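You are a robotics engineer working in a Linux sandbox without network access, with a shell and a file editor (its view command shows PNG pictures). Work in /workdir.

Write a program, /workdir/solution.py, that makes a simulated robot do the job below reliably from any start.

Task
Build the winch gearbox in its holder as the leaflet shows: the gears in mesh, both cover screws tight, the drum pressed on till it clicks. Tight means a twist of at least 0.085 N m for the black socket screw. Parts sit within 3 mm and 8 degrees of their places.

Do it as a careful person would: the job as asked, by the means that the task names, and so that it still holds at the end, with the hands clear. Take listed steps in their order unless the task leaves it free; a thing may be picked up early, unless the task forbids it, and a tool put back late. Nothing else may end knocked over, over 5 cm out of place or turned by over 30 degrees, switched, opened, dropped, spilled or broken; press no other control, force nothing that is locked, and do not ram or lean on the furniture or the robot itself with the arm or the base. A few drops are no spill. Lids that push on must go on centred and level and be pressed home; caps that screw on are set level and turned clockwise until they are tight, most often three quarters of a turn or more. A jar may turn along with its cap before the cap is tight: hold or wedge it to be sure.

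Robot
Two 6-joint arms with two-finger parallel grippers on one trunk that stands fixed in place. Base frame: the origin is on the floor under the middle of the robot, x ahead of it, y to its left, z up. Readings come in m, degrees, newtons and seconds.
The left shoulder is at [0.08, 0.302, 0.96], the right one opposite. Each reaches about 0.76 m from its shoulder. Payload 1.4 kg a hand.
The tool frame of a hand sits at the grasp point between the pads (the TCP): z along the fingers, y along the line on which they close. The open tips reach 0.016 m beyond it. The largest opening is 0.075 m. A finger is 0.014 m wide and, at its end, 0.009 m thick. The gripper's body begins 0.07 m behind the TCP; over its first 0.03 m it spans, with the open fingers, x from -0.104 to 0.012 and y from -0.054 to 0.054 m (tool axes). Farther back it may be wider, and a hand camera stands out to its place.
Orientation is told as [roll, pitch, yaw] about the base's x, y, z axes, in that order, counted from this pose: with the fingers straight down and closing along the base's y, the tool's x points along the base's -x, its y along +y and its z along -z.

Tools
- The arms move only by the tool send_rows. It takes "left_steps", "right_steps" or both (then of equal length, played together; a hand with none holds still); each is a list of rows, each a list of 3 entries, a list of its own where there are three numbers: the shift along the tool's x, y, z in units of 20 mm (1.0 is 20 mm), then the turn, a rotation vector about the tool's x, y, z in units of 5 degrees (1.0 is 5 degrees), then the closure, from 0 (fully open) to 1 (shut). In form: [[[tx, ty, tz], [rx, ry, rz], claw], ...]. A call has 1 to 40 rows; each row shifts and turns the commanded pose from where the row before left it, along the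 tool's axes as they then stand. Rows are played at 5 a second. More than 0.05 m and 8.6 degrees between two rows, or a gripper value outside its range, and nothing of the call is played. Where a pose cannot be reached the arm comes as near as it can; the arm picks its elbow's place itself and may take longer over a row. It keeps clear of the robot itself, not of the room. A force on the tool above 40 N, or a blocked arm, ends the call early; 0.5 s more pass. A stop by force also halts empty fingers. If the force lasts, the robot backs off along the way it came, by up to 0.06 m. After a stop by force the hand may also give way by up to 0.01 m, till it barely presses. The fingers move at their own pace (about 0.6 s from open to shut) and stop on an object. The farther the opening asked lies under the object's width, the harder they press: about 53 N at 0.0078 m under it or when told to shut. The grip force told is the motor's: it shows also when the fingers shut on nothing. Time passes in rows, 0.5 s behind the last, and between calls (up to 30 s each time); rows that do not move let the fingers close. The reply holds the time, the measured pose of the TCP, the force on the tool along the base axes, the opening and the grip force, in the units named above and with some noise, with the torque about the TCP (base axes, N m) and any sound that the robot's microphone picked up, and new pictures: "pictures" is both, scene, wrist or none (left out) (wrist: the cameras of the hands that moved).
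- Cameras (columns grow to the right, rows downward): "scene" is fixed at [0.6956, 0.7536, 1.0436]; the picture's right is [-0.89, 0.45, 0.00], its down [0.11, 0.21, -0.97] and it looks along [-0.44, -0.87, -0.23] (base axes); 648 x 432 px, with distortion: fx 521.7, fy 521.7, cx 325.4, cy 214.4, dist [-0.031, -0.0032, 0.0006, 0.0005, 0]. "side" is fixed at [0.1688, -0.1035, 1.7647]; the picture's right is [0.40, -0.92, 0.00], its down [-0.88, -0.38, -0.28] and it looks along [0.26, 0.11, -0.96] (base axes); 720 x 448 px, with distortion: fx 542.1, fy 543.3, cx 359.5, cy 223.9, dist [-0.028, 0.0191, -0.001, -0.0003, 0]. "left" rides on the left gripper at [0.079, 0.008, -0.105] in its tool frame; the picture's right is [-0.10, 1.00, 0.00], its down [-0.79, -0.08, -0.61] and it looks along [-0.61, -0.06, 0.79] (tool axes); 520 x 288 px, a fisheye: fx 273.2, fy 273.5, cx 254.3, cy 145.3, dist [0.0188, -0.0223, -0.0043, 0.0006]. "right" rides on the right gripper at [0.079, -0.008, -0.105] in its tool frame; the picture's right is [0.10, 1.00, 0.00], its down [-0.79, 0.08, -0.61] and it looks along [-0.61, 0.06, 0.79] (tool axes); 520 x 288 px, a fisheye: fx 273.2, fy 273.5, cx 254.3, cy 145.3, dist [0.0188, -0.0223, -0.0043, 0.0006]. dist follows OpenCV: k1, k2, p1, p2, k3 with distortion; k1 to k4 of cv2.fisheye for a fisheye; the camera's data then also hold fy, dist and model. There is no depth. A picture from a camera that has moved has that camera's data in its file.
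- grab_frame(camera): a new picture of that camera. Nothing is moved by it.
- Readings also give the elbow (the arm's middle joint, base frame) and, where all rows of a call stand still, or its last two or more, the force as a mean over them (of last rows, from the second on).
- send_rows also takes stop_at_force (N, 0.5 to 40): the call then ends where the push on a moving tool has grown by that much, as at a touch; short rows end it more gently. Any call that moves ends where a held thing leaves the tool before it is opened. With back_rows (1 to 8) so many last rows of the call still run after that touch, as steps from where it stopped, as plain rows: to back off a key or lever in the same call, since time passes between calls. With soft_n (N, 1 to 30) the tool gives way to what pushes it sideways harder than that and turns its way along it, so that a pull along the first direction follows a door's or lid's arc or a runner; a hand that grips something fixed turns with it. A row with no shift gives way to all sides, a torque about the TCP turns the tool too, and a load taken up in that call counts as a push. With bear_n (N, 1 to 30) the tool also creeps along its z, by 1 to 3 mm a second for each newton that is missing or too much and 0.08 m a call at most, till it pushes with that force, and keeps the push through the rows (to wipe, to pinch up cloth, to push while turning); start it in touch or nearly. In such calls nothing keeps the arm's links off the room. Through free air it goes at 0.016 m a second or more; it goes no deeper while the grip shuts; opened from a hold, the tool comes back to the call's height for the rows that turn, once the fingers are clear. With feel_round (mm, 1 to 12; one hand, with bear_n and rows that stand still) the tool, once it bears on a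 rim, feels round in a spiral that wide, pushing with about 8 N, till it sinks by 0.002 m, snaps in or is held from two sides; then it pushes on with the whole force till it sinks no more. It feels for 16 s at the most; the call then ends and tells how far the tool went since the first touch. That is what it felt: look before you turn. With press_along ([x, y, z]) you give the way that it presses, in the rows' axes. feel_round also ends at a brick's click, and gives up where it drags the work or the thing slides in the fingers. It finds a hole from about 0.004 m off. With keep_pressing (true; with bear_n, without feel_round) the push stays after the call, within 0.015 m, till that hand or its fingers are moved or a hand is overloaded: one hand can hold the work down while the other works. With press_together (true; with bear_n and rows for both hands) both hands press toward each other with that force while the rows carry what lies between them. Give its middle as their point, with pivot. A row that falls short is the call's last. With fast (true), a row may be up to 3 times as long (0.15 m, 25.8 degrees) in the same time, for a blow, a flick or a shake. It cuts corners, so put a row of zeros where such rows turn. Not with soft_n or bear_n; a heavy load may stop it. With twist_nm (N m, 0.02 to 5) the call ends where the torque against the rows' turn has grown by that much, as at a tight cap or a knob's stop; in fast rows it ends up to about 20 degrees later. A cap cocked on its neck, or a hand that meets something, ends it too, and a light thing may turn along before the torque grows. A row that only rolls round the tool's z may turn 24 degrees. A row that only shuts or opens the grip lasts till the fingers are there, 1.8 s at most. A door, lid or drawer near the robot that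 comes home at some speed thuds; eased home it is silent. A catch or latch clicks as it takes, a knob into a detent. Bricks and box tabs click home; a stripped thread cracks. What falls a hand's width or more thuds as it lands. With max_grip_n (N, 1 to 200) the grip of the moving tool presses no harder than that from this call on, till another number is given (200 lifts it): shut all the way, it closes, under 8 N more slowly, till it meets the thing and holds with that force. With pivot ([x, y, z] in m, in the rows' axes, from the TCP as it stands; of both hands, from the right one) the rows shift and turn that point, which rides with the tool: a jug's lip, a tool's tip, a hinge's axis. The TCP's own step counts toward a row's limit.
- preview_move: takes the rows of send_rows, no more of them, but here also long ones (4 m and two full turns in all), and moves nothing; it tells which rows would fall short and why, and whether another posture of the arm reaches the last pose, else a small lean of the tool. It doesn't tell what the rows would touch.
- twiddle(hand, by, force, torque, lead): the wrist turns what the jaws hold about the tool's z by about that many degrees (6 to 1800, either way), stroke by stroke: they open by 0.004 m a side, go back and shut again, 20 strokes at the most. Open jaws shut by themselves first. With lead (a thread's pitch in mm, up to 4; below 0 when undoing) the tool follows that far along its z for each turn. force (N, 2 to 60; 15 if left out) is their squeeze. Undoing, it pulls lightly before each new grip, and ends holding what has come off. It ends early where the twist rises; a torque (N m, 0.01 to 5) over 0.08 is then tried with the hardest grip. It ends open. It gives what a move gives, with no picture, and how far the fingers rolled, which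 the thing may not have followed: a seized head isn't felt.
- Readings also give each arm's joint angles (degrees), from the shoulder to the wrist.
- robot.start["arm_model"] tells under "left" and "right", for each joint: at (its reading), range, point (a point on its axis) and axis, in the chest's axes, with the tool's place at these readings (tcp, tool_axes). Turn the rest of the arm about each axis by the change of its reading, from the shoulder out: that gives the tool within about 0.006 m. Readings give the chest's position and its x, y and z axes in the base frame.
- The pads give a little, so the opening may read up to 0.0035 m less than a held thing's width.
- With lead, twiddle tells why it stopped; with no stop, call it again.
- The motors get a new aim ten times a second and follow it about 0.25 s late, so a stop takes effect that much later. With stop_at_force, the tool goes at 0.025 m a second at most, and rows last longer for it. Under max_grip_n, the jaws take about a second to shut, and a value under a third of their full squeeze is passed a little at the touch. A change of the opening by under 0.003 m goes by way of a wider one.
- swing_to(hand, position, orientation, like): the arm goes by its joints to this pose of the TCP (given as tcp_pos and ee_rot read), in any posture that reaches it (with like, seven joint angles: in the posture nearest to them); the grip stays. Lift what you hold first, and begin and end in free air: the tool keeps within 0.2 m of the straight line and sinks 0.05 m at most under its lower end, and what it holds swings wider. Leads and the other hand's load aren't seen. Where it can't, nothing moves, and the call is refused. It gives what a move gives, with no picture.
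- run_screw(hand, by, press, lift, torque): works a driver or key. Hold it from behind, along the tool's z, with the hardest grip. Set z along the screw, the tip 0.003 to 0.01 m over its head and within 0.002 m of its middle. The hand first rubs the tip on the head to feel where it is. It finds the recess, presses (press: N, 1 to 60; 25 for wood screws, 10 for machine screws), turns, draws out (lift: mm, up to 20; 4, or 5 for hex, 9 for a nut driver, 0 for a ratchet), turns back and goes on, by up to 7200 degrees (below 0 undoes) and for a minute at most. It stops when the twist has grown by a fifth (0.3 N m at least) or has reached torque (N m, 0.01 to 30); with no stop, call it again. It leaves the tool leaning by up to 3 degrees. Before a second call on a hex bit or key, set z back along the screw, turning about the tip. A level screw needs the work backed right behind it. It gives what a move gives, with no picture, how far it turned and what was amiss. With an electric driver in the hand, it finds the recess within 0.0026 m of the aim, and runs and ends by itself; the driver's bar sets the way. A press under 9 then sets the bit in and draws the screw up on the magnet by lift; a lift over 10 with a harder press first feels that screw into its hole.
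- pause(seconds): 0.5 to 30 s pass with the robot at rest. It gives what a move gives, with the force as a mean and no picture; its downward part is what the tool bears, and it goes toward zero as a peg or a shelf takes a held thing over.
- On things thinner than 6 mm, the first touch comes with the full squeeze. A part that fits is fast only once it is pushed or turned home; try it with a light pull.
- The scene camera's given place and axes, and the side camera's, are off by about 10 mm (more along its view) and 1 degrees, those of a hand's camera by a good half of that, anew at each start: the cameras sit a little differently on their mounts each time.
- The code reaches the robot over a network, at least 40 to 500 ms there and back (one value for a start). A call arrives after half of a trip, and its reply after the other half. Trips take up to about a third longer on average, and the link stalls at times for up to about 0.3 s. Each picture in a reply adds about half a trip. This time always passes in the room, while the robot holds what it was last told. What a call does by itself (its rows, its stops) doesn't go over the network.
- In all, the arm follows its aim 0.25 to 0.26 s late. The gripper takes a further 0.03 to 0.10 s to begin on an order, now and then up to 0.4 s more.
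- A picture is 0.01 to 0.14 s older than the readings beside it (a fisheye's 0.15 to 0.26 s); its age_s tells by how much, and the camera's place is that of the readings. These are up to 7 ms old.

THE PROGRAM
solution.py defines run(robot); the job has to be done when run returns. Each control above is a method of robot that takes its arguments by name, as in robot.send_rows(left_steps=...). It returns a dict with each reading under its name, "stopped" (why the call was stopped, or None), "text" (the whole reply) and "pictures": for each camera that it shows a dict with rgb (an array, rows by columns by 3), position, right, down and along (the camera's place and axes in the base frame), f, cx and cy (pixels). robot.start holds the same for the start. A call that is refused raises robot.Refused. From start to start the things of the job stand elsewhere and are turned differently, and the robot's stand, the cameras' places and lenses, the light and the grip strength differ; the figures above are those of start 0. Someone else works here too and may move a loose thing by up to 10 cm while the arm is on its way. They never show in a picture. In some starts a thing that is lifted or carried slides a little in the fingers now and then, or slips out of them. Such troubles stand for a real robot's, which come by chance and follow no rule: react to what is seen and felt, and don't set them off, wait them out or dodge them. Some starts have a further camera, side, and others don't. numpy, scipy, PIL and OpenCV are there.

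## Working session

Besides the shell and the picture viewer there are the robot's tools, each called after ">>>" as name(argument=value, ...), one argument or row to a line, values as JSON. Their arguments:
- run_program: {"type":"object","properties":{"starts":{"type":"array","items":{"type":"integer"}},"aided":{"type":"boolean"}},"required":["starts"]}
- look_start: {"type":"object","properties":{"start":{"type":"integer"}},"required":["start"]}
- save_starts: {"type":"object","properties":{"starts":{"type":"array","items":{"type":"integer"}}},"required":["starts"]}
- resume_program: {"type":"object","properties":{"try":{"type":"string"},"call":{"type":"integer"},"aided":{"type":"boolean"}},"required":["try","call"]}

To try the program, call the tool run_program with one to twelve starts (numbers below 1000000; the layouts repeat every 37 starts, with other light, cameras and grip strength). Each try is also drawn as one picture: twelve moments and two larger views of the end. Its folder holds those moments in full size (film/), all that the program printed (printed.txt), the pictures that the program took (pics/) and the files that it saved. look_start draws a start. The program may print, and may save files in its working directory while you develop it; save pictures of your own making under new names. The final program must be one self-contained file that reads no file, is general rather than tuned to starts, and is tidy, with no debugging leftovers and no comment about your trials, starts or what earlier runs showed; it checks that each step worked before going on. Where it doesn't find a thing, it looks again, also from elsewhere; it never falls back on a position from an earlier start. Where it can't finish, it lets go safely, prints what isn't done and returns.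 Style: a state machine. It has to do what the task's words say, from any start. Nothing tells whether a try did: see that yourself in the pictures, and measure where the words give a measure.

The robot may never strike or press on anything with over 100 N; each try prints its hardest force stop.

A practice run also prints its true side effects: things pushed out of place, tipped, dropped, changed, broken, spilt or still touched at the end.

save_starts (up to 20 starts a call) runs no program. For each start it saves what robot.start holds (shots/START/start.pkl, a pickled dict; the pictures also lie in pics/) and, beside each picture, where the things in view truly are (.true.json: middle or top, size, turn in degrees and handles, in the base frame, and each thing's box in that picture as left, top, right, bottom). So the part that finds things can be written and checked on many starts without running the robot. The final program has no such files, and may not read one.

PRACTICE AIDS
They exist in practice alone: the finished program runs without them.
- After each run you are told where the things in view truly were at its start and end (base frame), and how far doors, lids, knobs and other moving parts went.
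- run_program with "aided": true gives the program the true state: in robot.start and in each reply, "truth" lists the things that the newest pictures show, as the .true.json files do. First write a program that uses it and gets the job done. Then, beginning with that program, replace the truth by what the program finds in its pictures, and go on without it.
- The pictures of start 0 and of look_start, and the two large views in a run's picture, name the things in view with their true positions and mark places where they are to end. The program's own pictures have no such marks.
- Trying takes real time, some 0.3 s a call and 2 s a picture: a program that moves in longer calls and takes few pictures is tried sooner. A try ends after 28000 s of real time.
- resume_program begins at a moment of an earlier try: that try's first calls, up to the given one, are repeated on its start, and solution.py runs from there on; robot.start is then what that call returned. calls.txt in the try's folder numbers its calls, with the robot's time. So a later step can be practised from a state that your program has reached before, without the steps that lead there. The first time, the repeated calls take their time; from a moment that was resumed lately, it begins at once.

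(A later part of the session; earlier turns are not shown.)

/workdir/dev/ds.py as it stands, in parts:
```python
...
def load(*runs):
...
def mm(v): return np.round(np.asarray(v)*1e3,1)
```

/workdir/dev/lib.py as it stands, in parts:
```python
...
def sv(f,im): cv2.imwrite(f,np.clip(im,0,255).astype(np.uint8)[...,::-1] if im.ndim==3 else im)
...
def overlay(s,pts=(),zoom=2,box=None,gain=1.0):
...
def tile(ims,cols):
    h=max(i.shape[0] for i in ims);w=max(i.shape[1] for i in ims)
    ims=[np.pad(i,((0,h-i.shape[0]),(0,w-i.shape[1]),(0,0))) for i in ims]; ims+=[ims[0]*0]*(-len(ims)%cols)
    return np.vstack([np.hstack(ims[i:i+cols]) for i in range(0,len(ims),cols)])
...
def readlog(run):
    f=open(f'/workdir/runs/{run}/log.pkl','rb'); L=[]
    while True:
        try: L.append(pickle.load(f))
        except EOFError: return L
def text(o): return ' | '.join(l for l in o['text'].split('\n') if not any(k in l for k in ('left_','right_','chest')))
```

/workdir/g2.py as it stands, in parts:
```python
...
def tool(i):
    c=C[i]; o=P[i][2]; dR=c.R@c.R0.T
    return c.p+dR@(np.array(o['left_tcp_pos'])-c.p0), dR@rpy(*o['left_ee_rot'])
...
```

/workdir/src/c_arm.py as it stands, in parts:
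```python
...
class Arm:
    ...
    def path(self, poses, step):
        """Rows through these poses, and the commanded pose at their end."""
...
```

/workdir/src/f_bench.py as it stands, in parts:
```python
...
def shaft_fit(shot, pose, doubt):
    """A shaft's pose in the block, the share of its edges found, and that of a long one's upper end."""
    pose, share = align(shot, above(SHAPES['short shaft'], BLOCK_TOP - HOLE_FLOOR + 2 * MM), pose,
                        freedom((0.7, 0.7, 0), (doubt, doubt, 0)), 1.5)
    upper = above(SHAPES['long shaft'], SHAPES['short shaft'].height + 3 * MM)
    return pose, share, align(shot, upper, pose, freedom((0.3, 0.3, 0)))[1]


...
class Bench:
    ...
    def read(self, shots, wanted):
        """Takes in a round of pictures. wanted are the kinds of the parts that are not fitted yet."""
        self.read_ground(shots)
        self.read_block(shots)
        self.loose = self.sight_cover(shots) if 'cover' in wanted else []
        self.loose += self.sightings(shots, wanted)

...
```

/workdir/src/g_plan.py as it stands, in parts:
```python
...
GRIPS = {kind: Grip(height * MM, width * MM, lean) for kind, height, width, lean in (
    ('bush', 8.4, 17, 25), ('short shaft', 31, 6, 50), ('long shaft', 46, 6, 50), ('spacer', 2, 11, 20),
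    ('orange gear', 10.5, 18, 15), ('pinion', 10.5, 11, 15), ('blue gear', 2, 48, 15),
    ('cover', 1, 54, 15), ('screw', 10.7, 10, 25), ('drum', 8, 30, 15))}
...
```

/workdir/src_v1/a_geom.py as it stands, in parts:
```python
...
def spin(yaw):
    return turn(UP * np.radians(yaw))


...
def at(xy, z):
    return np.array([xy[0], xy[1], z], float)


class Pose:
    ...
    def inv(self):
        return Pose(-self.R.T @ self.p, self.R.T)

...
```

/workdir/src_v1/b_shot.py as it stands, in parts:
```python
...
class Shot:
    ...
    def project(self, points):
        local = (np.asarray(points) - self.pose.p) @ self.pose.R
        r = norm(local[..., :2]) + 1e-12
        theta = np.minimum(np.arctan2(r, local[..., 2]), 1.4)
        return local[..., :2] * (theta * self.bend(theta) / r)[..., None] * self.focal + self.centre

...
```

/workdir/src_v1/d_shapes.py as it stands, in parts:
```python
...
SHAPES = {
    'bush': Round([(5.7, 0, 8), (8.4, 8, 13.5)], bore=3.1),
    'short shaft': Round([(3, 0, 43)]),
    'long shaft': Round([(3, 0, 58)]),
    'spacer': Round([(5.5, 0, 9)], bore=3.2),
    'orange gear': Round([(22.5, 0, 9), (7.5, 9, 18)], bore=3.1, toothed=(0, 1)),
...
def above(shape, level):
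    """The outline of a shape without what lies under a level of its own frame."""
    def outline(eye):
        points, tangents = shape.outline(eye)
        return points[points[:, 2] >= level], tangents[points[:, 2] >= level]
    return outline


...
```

```bash
cd /workdir; cat > lg.sh <<'EOF'
#!/bin/bash
# lg.sh RUN from to : compact log
awk -v a=$2 -v b=$3 '$1>=a && $1<=b' /workdir/runs/$1/log.txt | sed -E 's/ +/ /g; s/\[ /[/g; s/\(.rel., array\(//; s/\)\)//; s/-0\./0./g; s/\.([] ,])/\1/g' | cut -d' ' -f2,4- | cut -c1-${W:-170}
EOF
chmod +x lg.sh; ./lg.sh 030_start29 30 400 | grep -vE "== (choose|approach|grip|carry|seat|inspect)|travel move|see_case|rise shift|set_opening|descend|see_thing|poise|plan " | head -120
```

```text
34 case [340.3 0.3 740 ] 0.06 block [565.6 69.9 740 ] cover [435 -155 750] long shaft [566 87 748] short shaft [566 155 748] short shaft [566 121 748] drum [426 30 740] b
44 == thread bush
45 thread sink touch 13 [1 , 0.1, 14.8] F [0 0 1] w 15.50 STOP 
46 twist_in wiggle 8 [1.5, 1.7, 14 ] F [-1 -1 5] w 15.50 
47 twist_in wiggle 8 [1.4, 1.7, 13.8] F [0 -2 8] w 15.50 
49 thread sink touch 10 [0.7, 1.6, 14.9] F [-1 2 1] w 15.50 STOP 
50 twist_in wiggle 8 [0.4, 1.9, 14 ] F [-1 0 5] w 15.50 
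51 twist_in wiggle 8 [0.2, 2.4, 13.7] F [-2 1 8] w 15.50 
53 thread sink touch 11 [0.2, 0.2, 14.8] F [-3 2 0] w 15.50 STOP 
54 twist_in wiggle 8 [-1.1, 0.4, 11.6] F [-3 3 0] w 15.50 
55 twist_in sink touch 6 [-1.3, 0.3, 8.6] F [-2 2 1] w 15.50 STOP 
58 inspect [340 37.6 749.2] d [0.4 0.3 0 0.2 0.5 1.2] share 0.35 ([0.329, 0.037, 0.755], 0, -145.0)
68 == thread bush
69 thread sink touch 14 [0.5, -1.3, 14 ] F [-2 -2 1] w 15.50 STOP 
70 twist_in wiggle 8 [0.9, 0.2, 9.6] F [-2 -2 0] w 15.50 
71 twist_in sink touch 6 [-1.1, 0 , 6.3] F [0 -1 4] w 15.50 
74 inspect [339.8 -22.1 748.2] d [0.2 0.2 0 0.1 0.3 0.2] share 0.68 ([0.33, 0.022, 0.755], 0, 96.0)
84 == thread bush
85 thread sink touch 13 [1.1, 0.6, 16.1] F [0 0 0] w 15.40 STOP 
86 twist_in wiggle 8 [0.9, 2 , 15.6] F [-4 3 4] w 15.40 
87 twist_in wiggle 8 [0.2, 2.8, 15.2] F [-2 1 7] w 15.40 
89 thread sink touch 10 [0.2, 1 , 16.1] F [-2 2 1] w 15.40 STOP 
90 twist_in wiggle 8 [0.6, 2.6, 15.6] F [-2 2 5] w 15.40 
91 twist_in wiggle 8 [-1.1, 4.9, 15.2] F [-3 2 6] w 15.40 
93 thread sink touch 10 [2.1, 0.9, 16.8] F [-4 3 1] w 15.40 STOP 
94 twist_in wiggle 8 [0.1, 1.9, 15.7] F [-3 3 2] w 15.40 
95 twist_in wiggle 8 [0.8, 3.1, 15.3] F [-3 3 5] w 15.40 
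97 thread sink touch 11 [0.1, 0.4, 16.3] F [0 1 2] w 15.40 STOP 
98 twist_in wiggle 8 [0.7, 0.8, 14.6] F [0 0 0] w 15.40 
99 twist_in wiggle 8 [0.8, -1.1, 12.1] F [-3 4 0] w 15.40 
100 twist_in sink touch 7 [-1.6, -1.2, 8.8] F [0 0 2] w 15.40 STOP 
103 inspect [339.6 7.7 748 ] d [0.2 0.6 0 0.2 0.4 0 ] share 0.61 ([0.329, 0.008, 0.755], 0, -105.0)
113 == thread short shaft
114 thread sink touch 17 [0.1, 1 , 22 ] F [-2 1 0] w 4.50 STOP 
116 thread sink touch 17 [0.4, 0.1, 21.9] F [-1 2 1] w 4.50 STOP 
118 thread sink touch 17 [0.2, 0.9, 22.1] F [0 1 0] w 4.50 STOP 
120 thread sink touch 17 [0.5, 0.2, 22.1] F [2 -2 3] w 4.50 STOP 
122 thread sink touch 17 [0.1, -1.4, 22.3] F [-2 3 0] w 4.50 STOP 
124 thread sink touch 18 [0.4, 1.1, 21.9] F [-1 0 2] w 4.50 STOP 
126 thread sink touch 18 [1.6, -1.3, 21.9] F [-1 0 3] w 4.50 STOP 
128 thread sink touch 17 [0.9, 1.1, 22.3] F [1 0 1] w 4.50 STOP 
130 thread sink touch 17 [0.6, 1.3, 22.4] F [-1 1 0] w 4.50 STOP 
132 thread sink touch 18 [-1 , 0.5, 22.3] F [0 0 1] w 4.50 STOP 
134 thread sink touch 17 [0.5, 1.5, 22.1] F [0 1 0] w 4.50 STOP 
136 thread sink touch 18 [1.2, -2.8, 22.1] F [-1 0 2] w 4.50 STOP 
138 thread sink touch 17 [0.4, 0 , 22.1] F [1 -2 2] w 4.50 STOP 
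140 thread sink touch 17 [0 , -2.3, 8 ] F [0 0 2] w 4.50 STOP 
143 inspect [340 38 747.4] d [0.8 0.1 0 0.4 0.1 0.1] share 0.49 ([0.33, 0.039, 0.769], 0, 103.0)
153 == thread short shaft
154 thread sink touch 19 [0.3, 0.8, 25.9] F [0 -1 0] w 4.10 STOP 
156 thread sink touch 20 [0.1, -1 , 6.6] F [-2 1 0] w 4.10 STOP 
159 inspect [340.1 8.6 747.1] d [0.1 0.5 0 0.4 0.4 0.4] share 0.48 ([0.33, 0.008, 0.769], 0, 138.0)
168 == thread long shaft
169 thread sink touch 17 [0.1, 0.4, 5.8] F [3 -3 3] w 4.30 STOP 
172 inspect [340.1 -21.7 747.2] d [0.7 0.3 0 0.4 0.2 0.3] share 0.54 ([0.33, 0.022, 0.777], 0, 5.0)
181 == thread spacer
182 thread sink touch 38 [0.2, 0.5, 71.2] F [-4 3 0] w 9.30 STOP 
184 thread sink touch 41 [-1.1, 0.7, 72.3] F [-1 1 -1] w 9.30 STOP 
187 thread sink touch 42 [0.8, 0 , 23 ] F [-3 2 1] w 9.30 STOP 
190 inspect [340 -21.8 761.6] d [0.4 0.1 0 0.4 0.1 0.1] share 0.48 ([0.33, 0.022, 0.766], 0, -16.0)
199 == thread orange gear
200 thread sink touch 28 [1 , 0 , 22.7] F [-1 1 1] w 15.60 STOP 
203 inspect [339.7 7.7 760.8] d [0.7 0.2 0 0 0.2 0.7] share 0.37 ([0.331, 0.009, 0.771], 0, -156.0)
212 == thread pinion
213 thread sink touch 29 [0.9, -1.3, 50.1] F [-2 3 0] w 8.50 STOP 
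215 thread sink touch 27 [0.2, 0.1, 50 ] F [-2 1 2] w 8.50 STOP 
217 thread sink touch 27 [0.5, 0.9, 49.8] F [2 -1 3] w 8.50 STOP 
219 thread sink touch 27 [0.5, 0 , 50.3] F [-2 2 1] w 8.50 STOP 
221 thread sink touch 27 [0.5, 0.3, 50 ] F [2 -1 3] w 8.50 STOP 
223 thread sink touch 27 [0.3, 0.9, 50 ] F [-2 1 0] w 8.50 STOP 
225 thread sink touch 27 [0.8, 0.7, 50 ] F [2 -2 3] w 8.50 STOP 
227 thread sink touch 28 [0.5, -1.5, 21.3] F [0 -1 1] w 8.50 STOP 
230 inspect [339.7 38 761.6] d [0.2 0.1 0 0.1 0.1 0.1] share 0.30 ([0.33, 0.038, 0.771], 0, 110.0)
240 == thread blue gear
241 thread sink touch 30 [0.4, 1 , 40.2] F [3 2 1] w 46.10 STOP 
244 seat sink touch 12 [0.2, 0.6, 30.9] F [1 3 2] w 46.10 STOP 
247 inspect [339.8 -22.5 770.3] d [0.3 0.1 0 0.2 0.4 0.2] share 0.24 ([0.33, 0.022, 0.775], 0, -72.0)
254 see_held [435.2 -155.1 750 ] d [0.2 0.2 0.2 0.1 0.2 0 ] share 0.69 ([0.425, 0.155, 0.753], 0, -90.0)
257 == thread cover
258 thread sink touch 25 [0.8, -1.4, 51.7] F [0 1 1] w 52.80 STOP 
261 seat sink touch 12 [0.6, -2.1, 51.1] F [-1 -2 2] w 52.80 STOP 
264 seat sink touch 12 [0.7, 0.7, 42.8] F [-2 -3 0] w 52.80 STOP 
267 inspect [340 0.7 783.6] d [0.9 0.5 0.2 0.4 0.6 1.6] share 0.57 ([0.331, 0.0, 0.785], 0, -90.0)
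277 == thread screw
278 thread sink touch 12 [0.3, 0.4, 41 ] F [-3 0 6] w 7.80 
281 inspect [340.3 57.9 782.3] d [0 0.5 0 0.4 0 0.3] share 0.58 ([0.33, 0.058, 0.789], 0, 123.0)
281 == tighten screw
281 turning left -40.86 -140.86
283 tighten [340.6 57.9 782 ] d [0.2 0.2 0 0 0.1 0 ] share 0.59 ([0.33, 0.058, 0.789], 0, 123.0)
286 STOP the arm has no room for the strokes
286 TWIDDLE fingers rolled: 53.0 | strokes: 4 | stopped: the arm has no room for the strokes the arm has no room for the strokes -170.11 [330 53.5 809.2] 0.01
287 tighten [340.5 57.7 781.2] d [0.6 0.2 0 0.1 0 1.2] share 0.70 ([0.33, 0.058, 0.789], 0, 70.0)
290 !! TROUBLE the hand did not get to its place
290 == recover screw
291 == search screw
292 !! TROUBLE the hand did not get to its place
292 == recover screw
293 == search screw
294 !! TROUBLE the hand did not get to its place
294 == recover screw
295 ## SKIP STEP
297 !! TROUBLE the hand did not get to its place
297 == recover drum
298 == search drum
299 !! TROUBLE the hand did not get to its place
299 == recover drum
300 == search drum
301 !! TROUBLE the hand did not get to its place
301 == recover drum
302 ## SKIP STEP
303 == finish 
305 !! TROUBLE the hand did not get to its place
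```

```bash
cd /workdir && sed -i 's#s/-0\\./0./g; ##' lg.sh && cat lg.sh | tail -1; W=230 ./lg.sh 030_start29 281 296; python3 - <<'EOF'
exec(open('/workdir/dev/lib.py').read())
L=readlog('030_start29')
for i in range(283,292):
    n,k,o=L[i]; print(i,n,o.get('left_joint angles'),o.get('left_ee_rot'),o.get('left_tcp_pos'),text(o)[:200])
EOF
```

```text
awk -v a=$2 -v b=$3 '$1>=a && $1<=b' /workdir/runs/$1/log.txt | sed -E 's/ +/ /g; s/\[ /[/g; s/\(.rel., array\(//; s/\)\)//; s/\.([] ,])/\1/g' | cut -d' ' -f2,4- | cut -c1-${W:-170}
281 see_case [340.4 -0.3 740 ] d [-0 0 -0 0.6 -0.1 0 ] share 0.49 
281 inspect [340.3 57.9 782.3] d [-0 -0.5 -0 0.4 0 0.3] share 0.58 ([0.33, 0.058, 0.789], 0, 123.0)
281 == tighten screw
281 turning left -40.86 -140.86
282 travel move 11 [340 57.4 826.4] F [2 -1 -1] w 18.20 
283 see_case [340.4 0.1 740 ] d [-0 0 -0 -0 0.3 0 ] share 0.37 
283 tighten [340.6 57.9 782 ] d [0.2 -0.2 -0 0 0.1 -0 ] share 0.59 ([0.33, 0.058, 0.789], 0, 123.0)
284 descend move 3 [340.6 57.8 818.2] F [0 -0 2] w 18.20 
285 descend move 3 [340.6 57.6 810.3] F [1 1 1] w 18.20 
286 STOP the arm has no room for the strokes
286 TWIDDLE fingers rolled: 53.0 | strokes: 4 | stopped: the arm has no room for the strokes the arm has no room for the strokes -170.11 [330 53.5 809.2] 0.01
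287 tighten [340.5 57.7 781.2] d [0.6 -0.2 0 -0.1 -0 1.2] share 0.70 ([0.33, 0.058, 0.789], 0, 70.0)
288 rise shift 6 [330.8 54.6 827.8] F [0 -1 -2] w 18.30 
288 == choose screw
288 plan screw [274.7 -89.1 740 ] right (-36, 0, 0) 24.00 goal [340.3 -58.3 782 ] 24 step 10.02
288 == approach screw
290 travel move 41 [330.9 54.4 828 ] F [0 -0 -2] w 18.30 
290 !! TROUBLE the hand did not get to its place
290 == recover screw
291 recover set_opening 2 [330.4 54.7 828.5] F [0 -0 -1] w 24.60 
291 == search screw
292 travel move 27 [330.1 53.8 829 ] F [2 -1 -0] w 75.00 left hand out of reach, approached as far as the arm can: row 1 (row 1: joint 6 at its end (1 is at the shoulder); short by 0.008 m and 7.0 degrees)
292 !! TROUBLE the hand did not get to its place
292 == recover screw
293 recover set_opening 2 [330.2 53.6 829.2] F [-0 0 -0] w 24.00 
293 == search screw
294 travel move 25 [330.4 55.6 830.1] F [1 -2 1] w 74.80 left hand out of reach, approached as far as the arm can: row 1 (row 1: joint 6 at its end (1 is at the shoulder); short by 0.03 m and 0.0 degrees)
294 !! TROUBLE the hand did not get to its place
294 == recover screw
295 recover set_opening 2 [330.3 56.2 830.5] F [0 -1 -1] w 24.00 
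295 ## SKIP STEP
296 recover set_opening 2 [330.3 56.3 830.6] F [0 -1 -0] w 49.80 
296 == choose drum
296 plan drum [426.4 30.5 740 ] left (-60, 0, 0) 44.00 goal [340.4 -22.3 788 ] -48 step 10.16
296 == approach drum
283 grab_frame None None None taken
284 send_rows [45.7, 34.2, 0.0, 97.5, 48.2, 87.3, -41.3] [-2.0, -1.8, -87.0] [0.3256, 0.0583, 0.8185] t: 597.8 | left joints allow a turn about the tool's z of: [70.0, -170.0]
285 send_rows [45.7, 35.1, 0.0, 98.2, 46.6, 87.3, -41.3] [-1.9, -1.9, -87.0] [0.3256, 0.0581, 0.8104] t: 599.1 | left joints allow a turn about the tool's z of: [70.0, -170.0]
286 twiddle [48.9, 24.8, 0.0, 115.6, 39.9, 88.7, -117.2] [0.3, -1.3, -166.1] [0.3177, 0.058, 0.8078] t: 628.7 | fingers rolled: 53.0 | strokes: 4 | stopped: the arm has no room for the strokes
287 grab_frame None None None taken
288 send_rows [48.9, 22.6, 0.0, 113.7, 44.2, 88.7, -117.2] [0.2, -1.4, -166.1] [0.3183, 0.0578, 0.827] t: 630.9 | left joints allow a turn about the tool's z of: [0.0, -240.0]
289 send_rows [48.9, 22.5, 0.0, 113.7, 44.2, 88.7, -117.2] [0.2, -1.4, -166.1] [0.3184, 0.0576, 0.8271] t: 633.0 | left hand out of reach, approached as far as the arm can: row 1 (row 1: joint 6 at its end (1 is at the shoulder); short by 0.034 m and 0.0 degrees) | left joints allow a turn about the too
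290 send_rows [48.9, 22.5, 0.0, 113.7, 44.2, 88.7, -117.2] [0.3, -1.4, -166.1] [0.3184, 0.0576, 0.8272] t: 633.8 | left joints allow a turn about the tool's z of: [0.0, -240.0]
291 send_rows [48.9, 22.3, 0.0, 113.9, 44.1, 88.7, -117.2] [0.3, -1.3, -166.1] [0.3179, 0.0579, 0.8277] t: 635.1 | left joints allow a turn about the tool's z of: [0.0, -240.0]
```

```bash
cd /workdir && W=200 ./lg.sh 030_start2 34 215 | grep -vE "== (grip|carry|seat|inspect|choose)|rise shift|set_opening|descend|poise" | head -130
```

```text
34 case [320.3 -59.9 740 ] 0.01 block [496.7 71 740 ] cover [399 -238 750] long shaft [497 88 748] short shaft [499 156 748] short shaft [498 122 748] bush [457 226 740] spacer [326 168 740] drum [525
34 plan bush [327.7 120.5 740 ] left (-48, 0, 0) 31.00 goal [320.3 -21.9 748 ] -84 step 8.18
34 == approach bush
35 travel move 11 [240.9 -432 951.1] F [-0 0 -1] w 74.70 
36 travel move 15 [328.5 120.5 783.5] F [-2 1 1] w 31.40 
37 see_thing [328.4 120.1 740 ] d [0 0 0 0.1 -0.7 -0 ] share 0.65 ([0.338, 0.13, 0.747], 0, -169.0)
39 see_thing [328.1 120.2 740 ] d [0 0 0 -0.1 0.1 0 ] share 0.63 ([0.338, 0.13, 0.747], 0, -169.0)
42 travel move 13 [0.9, 0.3, 32.3] F [0 0 1] w 15.60 
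43 see_case [320.1 -60 740 ] d [0 -0 -0 -0.2 -0.1 -0 ] share 0.67 
44 == thread bush
45 thread sink touch 14 [0.9, -0.5, 16.2] F [-1 0 1] w 15.60 STOP 
46 twist_in wiggle 8 [0.1, -0.1, 12.7] F [-3 6 1] w 15.60 
47 twist_in sink touch 7 [0.6, 0.2, 8.8] F [0 -3 3] w 15.60 STOP 
50 see_case [319.9 -60.3 740 ] d [-0 0 0.1 -0.2 -0.3 0 ] share 0.79 
50 inspect [319.7 -22.5 748.8] d [0.3 -0.3 0 -0.4 -0.5 0.8] share 0.36 ([0.329, -0.013, 0.755], 0, 155.0)
50 plan bush [213.5 109.6 740 ] right (60, 0, 0) 31.00 goal [319.9 -82.3 748 ] 60 step 9.16
50 == approach bush
51 travel move 22 [239.8 431 947.9] F [-2 -0 -0] w 23.80 
52 travel move 21 [220.7 13 808.3] F [-2 -3 1] w 30.60 right hand out of reach, approached as far as the arm can: row 17 (row 17: the arm would meet the robot's body; short by 0.031 m and 0.0 degrees)
52 !! TROUBLE the hand did not get to its place
52 == recover bush
53 == search bush
54 travel move 7 [235.6 52.1 879.6] F [-1 -3 0] w 74.50 
56 travel move 12 [212.6 106.1 879.1] F [1 2 -0] w 74.50 
58 travel move 32 [211.2 106.5 877.6] F [1 4 -0] w 74.50 
59 case [319.9 -60.3 740 ] 0.10 block [496.7 71 740 ] cover [399 -238 750] long shaft [497 88 748] short shaft [499 156 748] short shaft [498 122 748] bush [457 226 740] spacer [326 168 740] drum [525
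59 plan bush [212.1 111 740 ] right (60, 0, 0) 31.00 goal [319.9 -82.3 748 ] 60 step 9.11
59 == approach bush
60 travel move 20 [212.3 108.2 865.5] F [0 6 1] w 30.80 right hand out of reach, approached as far as the arm can: row 5 (row 5: the arm would meet the robot's body; short by 0.006 m and 4.0 degrees)
60 !! TROUBLE the hand did not get to its place
60 == recover bush
61 == search bush
62 travel move 16 [235.8 52.6 878.3] F [1 1 0] w 74.90 
64 travel move 13 [214.1 109 879.3] F [1 2 1] w 74.90 
66 travel move 32 [212.2 108.5 876 ] F [2 8 0] w 74.90 
67 case [319.9 -60.3 740 ] 0.10 block [496.7 71 740 ] cover [399 -238 750] long shaft [497 88 748] short shaft [499 156 748] short shaft [498 122 748] bush [457 226 740] spacer [326 168 740] drum [525
67 plan bush [212.2 111.2 740 ] right (60, 0, 0) 31.00 goal [319.9 -82.3 748 ] 60 step 9.12
67 == approach bush
68 travel move 20 [213.9 111 866 ] F [-3 -8 -1] w 30.70 right hand out of reach, approached as far as the arm can: row 5 (row 5: the arm would meet the robot's body; short by 0.006 m and 4.0 degrees)
68 !! TROUBLE the hand did not get to its place
68 == recover bush
69 ## SKIP STEP
70 plan bush [212.2 111.2 740 ] left (-60, 0, 0) 31.00 goal [319.9 -52.3 748 ] -60 step 9.38
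70 == approach bush
71 travel move 28 [234.7 -432.1 948.5] F [-2 0 -1] w 50.00 
72 travel move 17 [213.3 111 780.2] F [-0 1 1] w 30.60 
73 see_thing [212.5 111.4 740 ] d [0 0 0 -0 -0.6 0 ] share 0.61 ([0.222, 0.121, 0.747], 0, 121.0)
75 see_thing [212.5 111.4 740 ] d [0 0 0 -0.1 -0.6 0 ] share 0.61 ([0.222, 0.121, 0.747], 0, 121.0)
78 travel move 14 [0.3, -0.4, 30.1] F [-1 1 2] w 15.70 
79 see_case [320 -60.3 740 ] d [-0 0 0 0.1 -0.1 -0 ] share 0.72 
80 == thread bush
81 thread sink touch 13 [0.3, 0.7, 14.5] F [1 -1 2] w 15.70 STOP 
82 twist_in wiggle 8 [-0.9, 0.9, 14.1] F [-2 3 3] w 15.70 
83 twist_in wiggle 8 [0.6, 0.5, 10.1] F [1 -1 1] w 15.70 
84 twist_in sink touch 5 [0.5, 0.5, 9.7] F [0 -0 0] w 15.70 STOP 
87 see_case [319.8 -60.4 740 ] d [-0 0 -0.1 -0.1 -0.1 -0 ] share 0.65 
87 inspect [319.6 -52.7 748.4] d [-0.1 0 -0 -0.3 -0.3 0.4] share 0.62 ([0.329, -0.043, 0.755], 0, 121.0)
87 plan short shaft [499.5 155.9 748 ] left (12, 0, 0) 20.00 goal [319.8 -22.4 747.5] -84 step 8.65
87 == approach short shaft
88 travel move 21 [500.2 157.5 817.7] F [1 0 2] w 19.80 
94 travel move 30 [-2.1, -0.9, 36.2] F [0 1 2] w 4.40 
95 see_case [319.7 -60.2 740 ] d [-0 0 -0.2 -0.2 0.2 -0 ] share 0.67 
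96 == thread short shaft
97 thread sink touch 17 [0.1, 0.5, 22 ] F [0 -0 2] w 4.40 STOP 
99 thread sink touch 17 [0.8, 0.4, 21.7] F [-2 1 0] w 4.40 STOP 
101 thread sink touch 17 [0.6, -0.3, 22.3] F [-2 2 1] w 4.40 STOP 
103 thread sink touch 18 [-0.5, -0.1, 22.2] F [2 -3 0] w 4.40 STOP 
105 thread sink touch 17 [0.9, -2.1, 25.6] F [-1 1 -0] w 4.40 STOP 
107 thread sink touch 20 [0.1, -0.8, 28.1] F [1 -1 0] w 4.40 STOP 
109 thread sink touch 22 [-0.1, 1.9, 22 ] F [-0 -0 2] w 4.40 STOP 
111 thread sink touch 17 [-0.3, 1.8, 21.9] F [-0 0 2] w 4.40 STOP 
113 thread sink touch 18 [0.2, -1.8, 22 ] F [-0 0 2] w 4.40 STOP 
115 thread sink touch 17 [-1.8, 1 , 22.3] F [1 -3 0] w 4.40 STOP 
117 thread sink touch 18 [-0.3, -1.1, 25.5] F [-1 2 0] w 4.40 STOP 
119 thread sink touch 19 [-0.5, -0.1, 28.4] F [2 -3 -0] w 4.40 STOP 
121 thread sink touch 22 [0.5, 0.5, 22 ] F [-0 -1 2] w 4.40 STOP 
123 thread sink touch 17 [-0.4, -0.6, 21.7] F [-0 2 1] w 4.40 STOP 
124 !! TROUBLE the short shaft does not go in
124 == recover short shaft
124 == put_aside short shaft
125 travel move 23 [394 73.6 755.6] F [-0 -0 1] w 4.40 
125 == set_down short shaft
126 set_down sink touch 14 [391.3 75.1 753.5] F [3 -2 -1] w 4.40 STOP 
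127 set_down sink touch 13 [391.3 75.5 747.6] F [2 -1 -0] w 4.40 STOP 
128 set_down sink touch 9 [393.1 75.4 747.9] F [-3 2 -0] w 4.40 STOP 
129 plan short shaft [393.1 75.4 740 ] left (-12, 0, 0) 20.00 goal [319.8 -22.2 747.5] -84 step 8.67
129 == approach short shaft
130 travel move 6 [393.5 75.2 808.4] F [2 -1 -0] w 20.50 
136 travel move 24 [-0.1, -0.4, 36.8] F [-1 -0 2] w 3.90 
137 see_case [319.7 -60.4 740 ] d [0 0 -0.1 -0 -0.2 -0 ] share 0.62 
138 == thread short shaft
139 thread sink touch 15 [0.6, 0.1, 21.8] F [1 -3 1] w 3.90 STOP 
141 thread sink touch 17 [0.3, 0.4, 21.8] F [-1 0 2] w 3.90 STOP 
143 thread sink touch 16 [0 , -0.3, 23.7] F [-1 2 -1] w 3.90 STOP 
145 thread sink touch 19 [-0.5, 0.2, 21.6] F [-1 1 1] w 3.90 STOP 
147 thread sink touch 17 [0.8, -2.2, 23.6] F [-2 2 1] w 3.90 STOP 
149 thread sink touch 19 [1.5, -2.1, 27.8] F [0 -1 -0] w 3.90 STOP 
151 thread sink touch 22 [-1.7, 1.1, 30.1] F [-2 2 -1] w 3.90 STOP 
153 thread sink touch 23 [0.4, -2 , 34.9] F [2 -2 0] w 3.90 STOP 
155 thread sink touch 27 [-0 , -1.3, 39.6] F [-1 2 -2] w 3.90 STOP 
157 thread sink touch 29 [0.1, 0.1, 21.8] F [2 -3 2] w 3.90 STOP 
159 thread sink touch 17 [0.5, 0.1, 21.6] F [0 -1 2] w 3.90 STOP 
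161 thread sink touch 17 [0.1, 1.5, 7.9] F [1 -2 2] w 3.90 STOP 
164 see_case [319.6 -60.3 740 ] d [-0 0 0.1 -0.1 0.1 0 ] share 0.71 
164 inspect [319.8 -22.5 748 ] d [-0.2 -0.9 -0 -0 -0.1 0.5] share 0.56 ([0.329, -0.013, 0.769], 0, 166.0)
164 plan short shaft [498.3 121.9 748 ] left (36, 0, 0) 20.00 goal [319.6 -52.3 747.5] -48 step 9.89
164 == approach short shaft
165 travel move 32 [499.1 123 834.4] F [-2 1 1] w 20.20 
171 travel move 26 [1.4, -0.5, 38.1] F [-1 0 2] w 4.30 
172 see_case [319.8 -60.3 740 ] d [-0 -0 0.1 0.2 -0 0 ] share 0.74 
173 == thread short shaft
174 thread sink touch 18 [-0.8, -0.1, 21.7] F [-1 0 1] w 4.30 STOP 
176 thread sink touch 17 [1.2, -2.7, 26.1] F [-3 4 1] w 4.30 STOP 
178 thread sink touch 20 [-0.3, -0.1, 28.5] F [2 -4 0] w 4.30 STOP 
180 thread sink touch 21 [1.2, -1.1, 31.9] F [-1 1 -0] w 4.30 STOP 
182 thread sink touch 25 [0.8, 0 , 35.8] F [3 -4 -1] w 4.30 STOP 
184 thread sink touch 27 [-0.8, 2.2, 36.8] F [-0 0 -1] w 4.30 STOP 
186 thread sink touch 27 [-0.3, 1 , 28.4] F [2 -3 0] w 4.30 STOP 
188 thread sink touch 22 [1.5, -2.1, 33.8] F [1 -0 0] w 4.30 STOP 
190 thread sink touch 25 [-1 , -0.4, 23.8] F [3 -2 0] w 4.30 STOP 
192 thread sink touch 18 [1 , -2.1, 29 ] F [-3 3 0] w 4.30 STOP 
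194 thread sink touch 22 [1.3, -2.9, 34.9] F [1 -1 1] w 4.30 STOP 
196 thread sink touch 26 [-0.8, -0.6, 36.3] F [3 -4 0] w 4.30 STOP 
198 thread sink touch 27 [-0.8, 0.4, 40.7] F [-1 -1 0] w 4.30 STOP 
200 thread sink touch 29 [-0.2, -0.5, 44.7] F [-0 1 0] w 4.30 STOP 
201 !! TROUBLE the short shaft does not go in
201 == recover short shaft
201 == put_aside short shaft
202 travel move 15 [409.8 -70.1 755.6] F [-2 2 0] w 4.30 
202 == set_down short shaft
```

```bash
cd /workdir && W=140 ./lg.sh 030_start29 34 282 | grep -E "plan|touch|wiggle|poise" | sed -E 's/thread sink touch [0-9]+ //; s/ w [0-9.]+//; s/twist_in //; s/ step .*//' | cut -d' ' -f2- | tr '\n' ';' | sed 's/;plan/\nplan/g'
```

```text
plan bush [258.6 -123 740 ] left (-84, 0, 0) 31.00 goal [340.2 38.3 748 ] -84;poise move 2 [-0.5, 0.8, 21.9] F [0 0 2] ;[1 , 0.1, 14.8] F [-0 0 1] STOP ;wiggle 8 [1.5, 1.7, 14 ] F [-1 -1 5] ;wiggle 8 [1.4, 1.7, 13.8] F [-0 -2 8] ;[0.7, 1.6, 14.9] F [-1 2 1] STOP ;wiggle 8 [0.4, 1.9, 14 ] F [-1 0 5] ;wiggle 8 [0.2, 2.4, 13.7] F [-2 1 8] ;[-0.2, -0.2, 14.8] F [-3 2 0] STOP ;wiggle 8 [-1.1, -0.4, 11.6] F [-3 3 0] ;sink touch 6 [-1.3, -0.3, 8.6] F [-2 2 1] STOP 
plan bush [486.8 19.9 740 ] right (144, 0, 0) 31.00 goal [339.7 -22.3 748 ] 60;poise move 2 [0.6, 0.3, 22.4] F [1 1 1] ;[0.5, -1.3, 14 ] F [-2 -2 1] STOP ;wiggle 8 [-0.9, -0.2, 9.6] F [-2 -2 -0] ;sink touch 6 [-1.1, -0 , 6.3] F [0 -1 4] 
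plan bush [445.3 283.7 740 ] left (-72, 0, 0) 31.00 goal [339.8 8.2 748 ] -60;poise move 3 [-0.8, 0.5, 21.2] F [-2 3 0] ;[1.1, 0.6, 16.1] F [0 0 0] STOP ;wiggle 8 [0.9, 2 , 15.6] F [-4 3 4] ;wiggle 8 [0.2, 2.8, 15.2] F [-2 1 7] ;[0.2, 1 , 16.1] F [-2 2 1] STOP ;wiggle 8 [-0.6, 2.6, 15.6] F [-2 2 5] ;wiggle 8 [-1.1, 4.9, 15.2] F [-3 2 6] ;[2.1, 0.9, 16.8] F [-4 3 1] STOP ;wiggle 8 [0.1, 1.9, 15.7] F [-3 3 2] ;wiggle 8 [-0.8, 3.1, 15.3] F [-3 3 5] ;[-0.1, -0.4, 16.3] F [-0 1 2] STOP ;wiggle 8 [-0.7, -0.8, 14.6] F [-0 -0 0] ;wiggle 8 [-0.8, -1.1, 12.1] F [-3 4 0] ;sink touch 7 [-1.6, -1.2, 8.8] F [0 0 2] STOP 
plan short shaft [566 154.9 748 ] left (84, 0, 0) 20.00 goal [339.8 38 747.5] -84;poise move 2 [1.2, 0.7, 27.5] F [0 0 2] ;[-0.1, 1 , 22 ] F [-2 1 0] STOP ;[0.4, 0.1, 21.9] F [-1 2 1] STOP ;[0.2, -0.9, 22.1] F [-0 1 -0] STOP ;[-0.5, -0.2, 22.1] F [2 -2 3] STOP ;[-0.1, -1.4, 22.3] F [-2 3 0] STOP ;[-0.4, 1.1, 21.9] F [-1 -0 2] STOP ;[1.6, -1.3, 21.9] F [-1 0 3] STOP ;[0.9, 1.1, 22.3] F [1 -0 1] STOP ;[0.6, 1.3, 22.4] F [-1 1 -0] STOP ;[-1 , 0.5, 22.3] F [0 0 1] STOP ;[-0.5, 1.5, 22.1] F [0 1 -0] STOP ;[1.2, -2.8, 22.1] F [-1 0 2] STOP ;[0.4, -0 , 22.1] F [1 -2 2] STOP ;[-0 , -2.3, 8 ] F [-0 0 2] STOP 
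plan short shaft [565.8 120.9 748 ] left (84, 0, 0) 20.00 goal [339.7 8.1 747.5] -48;poise move 2 [2.5, -2 , 27.8] F [-2 1 1] ;[-0.3, 0.8, 25.9] F [0 -1 -0] STOP ;[0.1, -1 , 6.6] F [-2 1 -0] STOP 
plan long shaft [565.6 86.9 748 ] left (-144, 0, 0) 20.00 goal [339.8 -21.8 747.5] -48;poise move 2 [1.1, 1.9, 26.3] F [-3 3 -0] ;[0.1, -0.4, 5.8] F [3 -3 3] STOP 
plan spacer [263.2 269.2 740 ] left (-60, 0, 0) 25.00 goal [339.7 -21.9 761.5] -24;poise move 2 [0.8, 0.2, 71.7] F [0 1 1] ;[0.2, 0.5, 71.2] F [-4 3 0] STOP ;[-1.1, 0.7, 72.3] F [-1 1 -1] STOP ;[-0.8, 0 , 23 ] F [-3 2 1] STOP 
plan orange gear [341.3 147.5 740 ] left (-24, 0, 0) 32.00 goal [339.8 7.9 761.5] -84;poise move 6 [-0.6, -0.8, 57.2] F [-2 2 2] ;[1 , -0 , 22.7] F [-1 1 1] STOP 
plan pinion [511.2 165.8 740 ] left (-12, 15, 0) 25.00 goal [339.8 37.9 761.5] -96;poise move 2 [0.8, 0.2, 57.8] F [1 -1 1] ;[0.9, -1.3, 50.1] F [-2 3 -0] STOP ;[0.2, -0.1, 50 ] F [-2 1 2] STOP ;[0.5, -0.9, 49.8] F [2 -1 3] STOP ;[-0.5, -0 , 50.3] F [-2 2 1] STOP ;[-0.5, 0.3, 50 ] F [2 -1 3] STOP ;[-0.3, 0.9, 50 ] F [-2 1 -0] STOP ;[0.8, 0.7, 50 ] F [2 -2 3] STOP ;[-0.5, -1.5, 21.3] F [0 -1 1] STOP 
plan blue gear [249.4 6 740 ] right (72, 0, 0) 62.00 goal [339.8 -22.2 770.5] 72;poise move 6 [-0.4, -1.3, 69.6] F [1 0 1] ;[-0.4, 1 , 40.2] F [3 2 1] STOP ;poise move 1 [-1.2, -0.1, 40.4] F [2 3 -0] ;seat sink touch 12 [-0.2, 0.6, 30.9] F [1 3 2] STOP 
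plan cover [435.3 -155 750 ] right (90, 0, 0) 68.00 goal [339.7 -0.1 782 ] 90;poise move 2 [0.4, 1.2, 72.4] F [0 1 1] ;[-0.8, -1.4, 51.7] F [0 1 1] STOP ;poise move 1 [-0.3, -0.2, 53.9] F [0 0 -0] ;seat sink touch 12 [0.6, -2.1, 51.1] F [-1 -2 2] STOP ;poise move 1 [0.3, 0.4, 53.3] F [-1 -2 1] ;seat sink touch 12 [0.7, 0.7, 42.8] F [-2 -3 0] STOP 
plan screw [265.1 111.1 740 ] left (-48, 0, 0) 24.00 goal [339.7 57.8 782 ] -36;poise move 3 [-0.6, 0.6, 54.2] F [-2 2 2] ;[0.3, -0.4, 41 ] F [-3 0 6] ;
```

```bash
cd /workdir && cat dev/replay.py; cat dev/t_cmd.py | head -40; cat ex/e19.py
```

```text
import sys,os,pickle,numpy as np
run=sys.argv[1]; d=f'/workdir/runs/{run}'
f=open(d+'/log.pkl','rb'); LOG=[]
while True:
    try: LOG.append(pickle.load(f))
    except EOFError: break
os.makedirs('/tmp/rp_'+run,exist_ok=True); os.chdir('/tmp/rp_'+run)
G={'__name__':'sol'}; exec(compile(open(d+'/solution.py').read(),'sol','exec'),G)
class R:
    class Refused(Exception): pass
    start=LOG[0][2]; i=0
    def __getattr__(s,n):
        def f(**k):
            s.i+=1; assert LOG[s.i][0]==n,(s.i,n); return LOG[s.i][2]
        return f
r=R(); out=[]; look=G['Arm'].look; P=lambda p: p and (p.p.copy(),p.R.copy())
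def lk(self,picture=None):
    s=look(self,picture); J=G['JOB']; who=[sys._getframe(i).f_code.co_name for i in (1,2,3)]
    if picture is None:
        pl=J.plan
        out.append(dict(n=r.i,who=who,hand=self.hand,rgb=s.rgb.astype(np.uint8),focal=s.focal,centre=s.centre,dist=s.dist,pose=P(s.pose),tool=P(s.tool),hidden=np.packbits(s.hidden),located=s.located,width=self.width,
            truth=LOG[r.i][2].get('truth'),kind=pl and pl.thing.kind,thing=pl and P(pl.thing.pose),held=P(J.held),case=P(J.bench.case),step=pl and pl.step and tuple(pl.step),level=sys._getframe(1).f_locals.get('level')))
    return s
G['Arm'].look=lk; G['show']=lambda *a,**k:None
G['run'](r); pickle.dump(dict(shots=out,truth0=LOG[0][2].get('truth')),open(f'/workdir/v/ds_{run}.pkl','wb')); print(run,len(out),r.i,len(LOG))
from lib import *
def track(run):
    L=readlog(run); r=Fake(); r.start=L[0][2]; A={h:Arm(r,h) for h in HANDS}; out=[]
    for i,(n,k,o) in enumerate(L[1:],1):
        for h in HANDS:
            if n=='send_rows' and h+'_steps' in k:
                a=A[h]; before=a.reading(); a0=a.aim; aim=a.aim
                for t,rv,c in k[h+'_steps']: aim=aim@Pose(np.array(t)*.02,turn(np.radians(np.array(rv)*5)))
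                a.reply=o; now=a.reading()
                stop=o['stopped'] or 'out of reach' in o['text']
                a.aim=now if stop else aim
                B=spin(-swivel(a,Pose(now.p)))
                out.append(dict(i=i,h=h,rows=len(k[h+'_steps']),dcmd=(aim.p-a0.p)@B*1e3,dact=(now.p-before.p)@B*1e3,err=(now.p-aim.p)@B*1e3,stop=bool(stop),F=np.array(o[h+'_wrist_force'])@B,t=o['t'],opts=[x for x in k if 'steps' not in x],rot=np.degrees(now.minus(aim)[:3])@B))
    return out
if __name__=='__main__':
    np.set_printoptions(precision=1,suppress=True,floatmode='fixed',sign=' ')
    for d in track(sys.argv[1]):
        if int(sys.argv[2])<=d['i']<=int(sys.argv[3]): print(d['i'],d['h'][0],d['rows'],'cmd',d['dcmd'],'act',d['dact'],'err',d['err'],'F',d['F'],'STOP'*d['stop'])
def dev_main(robot):
    job = Job(robot); A = job.arms; rng = np.random.default_rng(1); out = []
    for a in A: a.mount = a.nominal; a.correction.terms[:] = 0
    job.use(A[0]); a = A[0]
    def go(p, step, tag, settle=0, **k):
        goal = Pose(p, a.aim.R); a.send(a.rows(a.aim, goal, step) + a.still(settle), goal, **k); rec(tag)
    def rec(tag):
        B = spin(-swivel(a, Pose(a.aim.p))); out.append((site, tag, REC.t, (a.reading().p - a.aim.p) @ B * 1e3, a.force @ B, np.degrees(a.reading().minus(a.aim)[:3]) @ B))
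    for site, (x, y, yaw) in enumerate([(.33, 0, -84), (.46, -.03, -20), (.30, .10, 10)]):
        P = np.array([x, y, .87]); goal = Pose(P + UP * .03, attitude(yaw, 0)); a.send(a.rows(a.aim, goal, .03), goal); rec('arrive')
        for k in range(2):
            go(P, .005, 'down30')
            for j in range(6): a.reply = robot.pause(seconds=.5); rec(f'wait{j}')
            go(P + UP * .03, .01, 'up30')
        go(P, .005, 'down30')
        for name, h, step, st, opt in (('A', .008, .0015, 0, dict(stop_at_force=12)), ('B', .004, .001, 0, dict(stop_at_force=12)), ('C', .008, .0015, 4, dict(stop_at_force=12)), ('D', .012, .004, 0, dict(stop_at_force=12))):
            for k in range(7):
                q = P + at(rng.uniform(-1, 1, 2) * MM, 0)
                go(q + UP * h, .004, name + 'up', st); go(q, step, name + 'down', **opt)
    pickle.dump(out, open('out.pkl', 'wb'))
```

```bash
cd /workdir
(python3 dev/replay.py 030_start29 & python3 dev/replay.py 030_start2; wait) 2>&1 | grep -v "^[a-z_]*: \|not done"
```

```text
030_start29 51 305 306
030_start2 31 295 296
```

```bash
cd /workdir && cat > /tmp/t1.py <<'EOF'
import sys; sys.path.insert(0,'/workdir/dev')
from ds import *
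ims=[]
for run in ('030_start29','030_start2'):
    S=load(run)
    for s in S:
        if s.kind and 'shaft' in s.kind and s.who[0] in ('approach','grip'):
            pose,share,_=shaft_fit(s,s.thing,2.5 if s.who[0]=='approach' else 1)
            B=spin(s.tool.yaw); sh=SHAPES[s.kind]
            print(run[4:],s.n,s.kind[:5],s.who[0],'yaw',round(s.tool.yaw),'foot',mm(pose.p)[:2],'grip',mm(pose@at((0,0),GRIPS[s.kind].height))[:2],'tilt fwd,lat',np.round(pose.R[:,2]@B*57.3,1)[:2],round(share,2))
            c=s.project(pose@at((0,0),sh.height*.65)); o=above(sh,.016)(pose.inv()@s.pose.p)[0]
            if len(ims)<8: ims.append(overlay(s,[(pose@o[::3],(255,255,0))],zoom=3,box=(c[0]-40,c[1]-55,c[0]+40,c[1]+55)))
sv('/tmp/a.png',tile(ims,4))
EOF
python3 /tmp/t1.py
```

```text
start29 105 short approach yaw 84 foot [565.7 155.3] grip [565.7 155.3] tilt fwd,lat [-0.   0.1] 0.64
start29 107 short grip yaw 84 foot [565.8 154.9] grip [565.7 154.9] tilt fwd,lat [-0.1  0.1] 0.67
start29 146 short approach yaw 83 foot [566.8 120.1] grip [566.8 120.1] tilt fwd,lat [0.  0.1] 0.63
start29 148 short grip yaw 84 foot [566.5 119.7] grip [566.6 119.7] tilt fwd,lat [-0.1 -0.2] 0.59
start29 161 long  approach yaw -144 foot [565.6  85.8] grip [565.7  85.6] tilt fwd,lat [0.  0.3] 0.72
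start29 163 long  grip yaw -144 foot [565.8  85.9] grip [565.9  85.8] tilt fwd,lat [-0.   0.2] 0.75
start2 89 short approach yaw 12 foot [498.4 154.7] grip [498.3 155. ] tilt fwd,lat [0.  0.6] 0.64
start2 91 short grip yaw 12 foot [498.2 155.1] grip [498.2 155.2] tilt fwd,lat [-0.  0.] 0.81
start2 131 short approach yaw -12 foot [393.   72.6] grip [393.   72.7] tilt fwd,lat [-0.1  0.2] 0.74
start2 133 short grip yaw -12 foot [393.5  72.7] grip [393.6  72.6] tilt fwd,lat [ 0.2 -0.1] 0.82
start2 166 short approach yaw 36 foot [497.2 120.1] grip [497.2 120.1] tilt fwd,lat [-0.   0.1] 0.62
start2 168 short grip yaw 36 foot [496.9 119.8] grip [496.9 119.7] tilt fwd,lat [-0.1 -0. ] 0.65
start2 225 short approach yaw -12 foot [405.8 -69. ] grip [405.7 -69.2] tilt fwd,lat [-0.1 -0.5] 0.73
start2 227 short grip yaw -12 foot [405.7 -69.2] grip [405.6 -69.3] tilt fwd,lat [-0.2 -0.1] 0.7
start2 239 long  approach yaw -96 foot [497.2  87.5] grip [497.2  87.5] tilt fwd,lat [-0.  0.] 0.63
start2 241 long  grip yaw -96 foot [497.   86.8] grip [497.   86.7] tilt fwd,lat [0.1 0. ] 0.72
```

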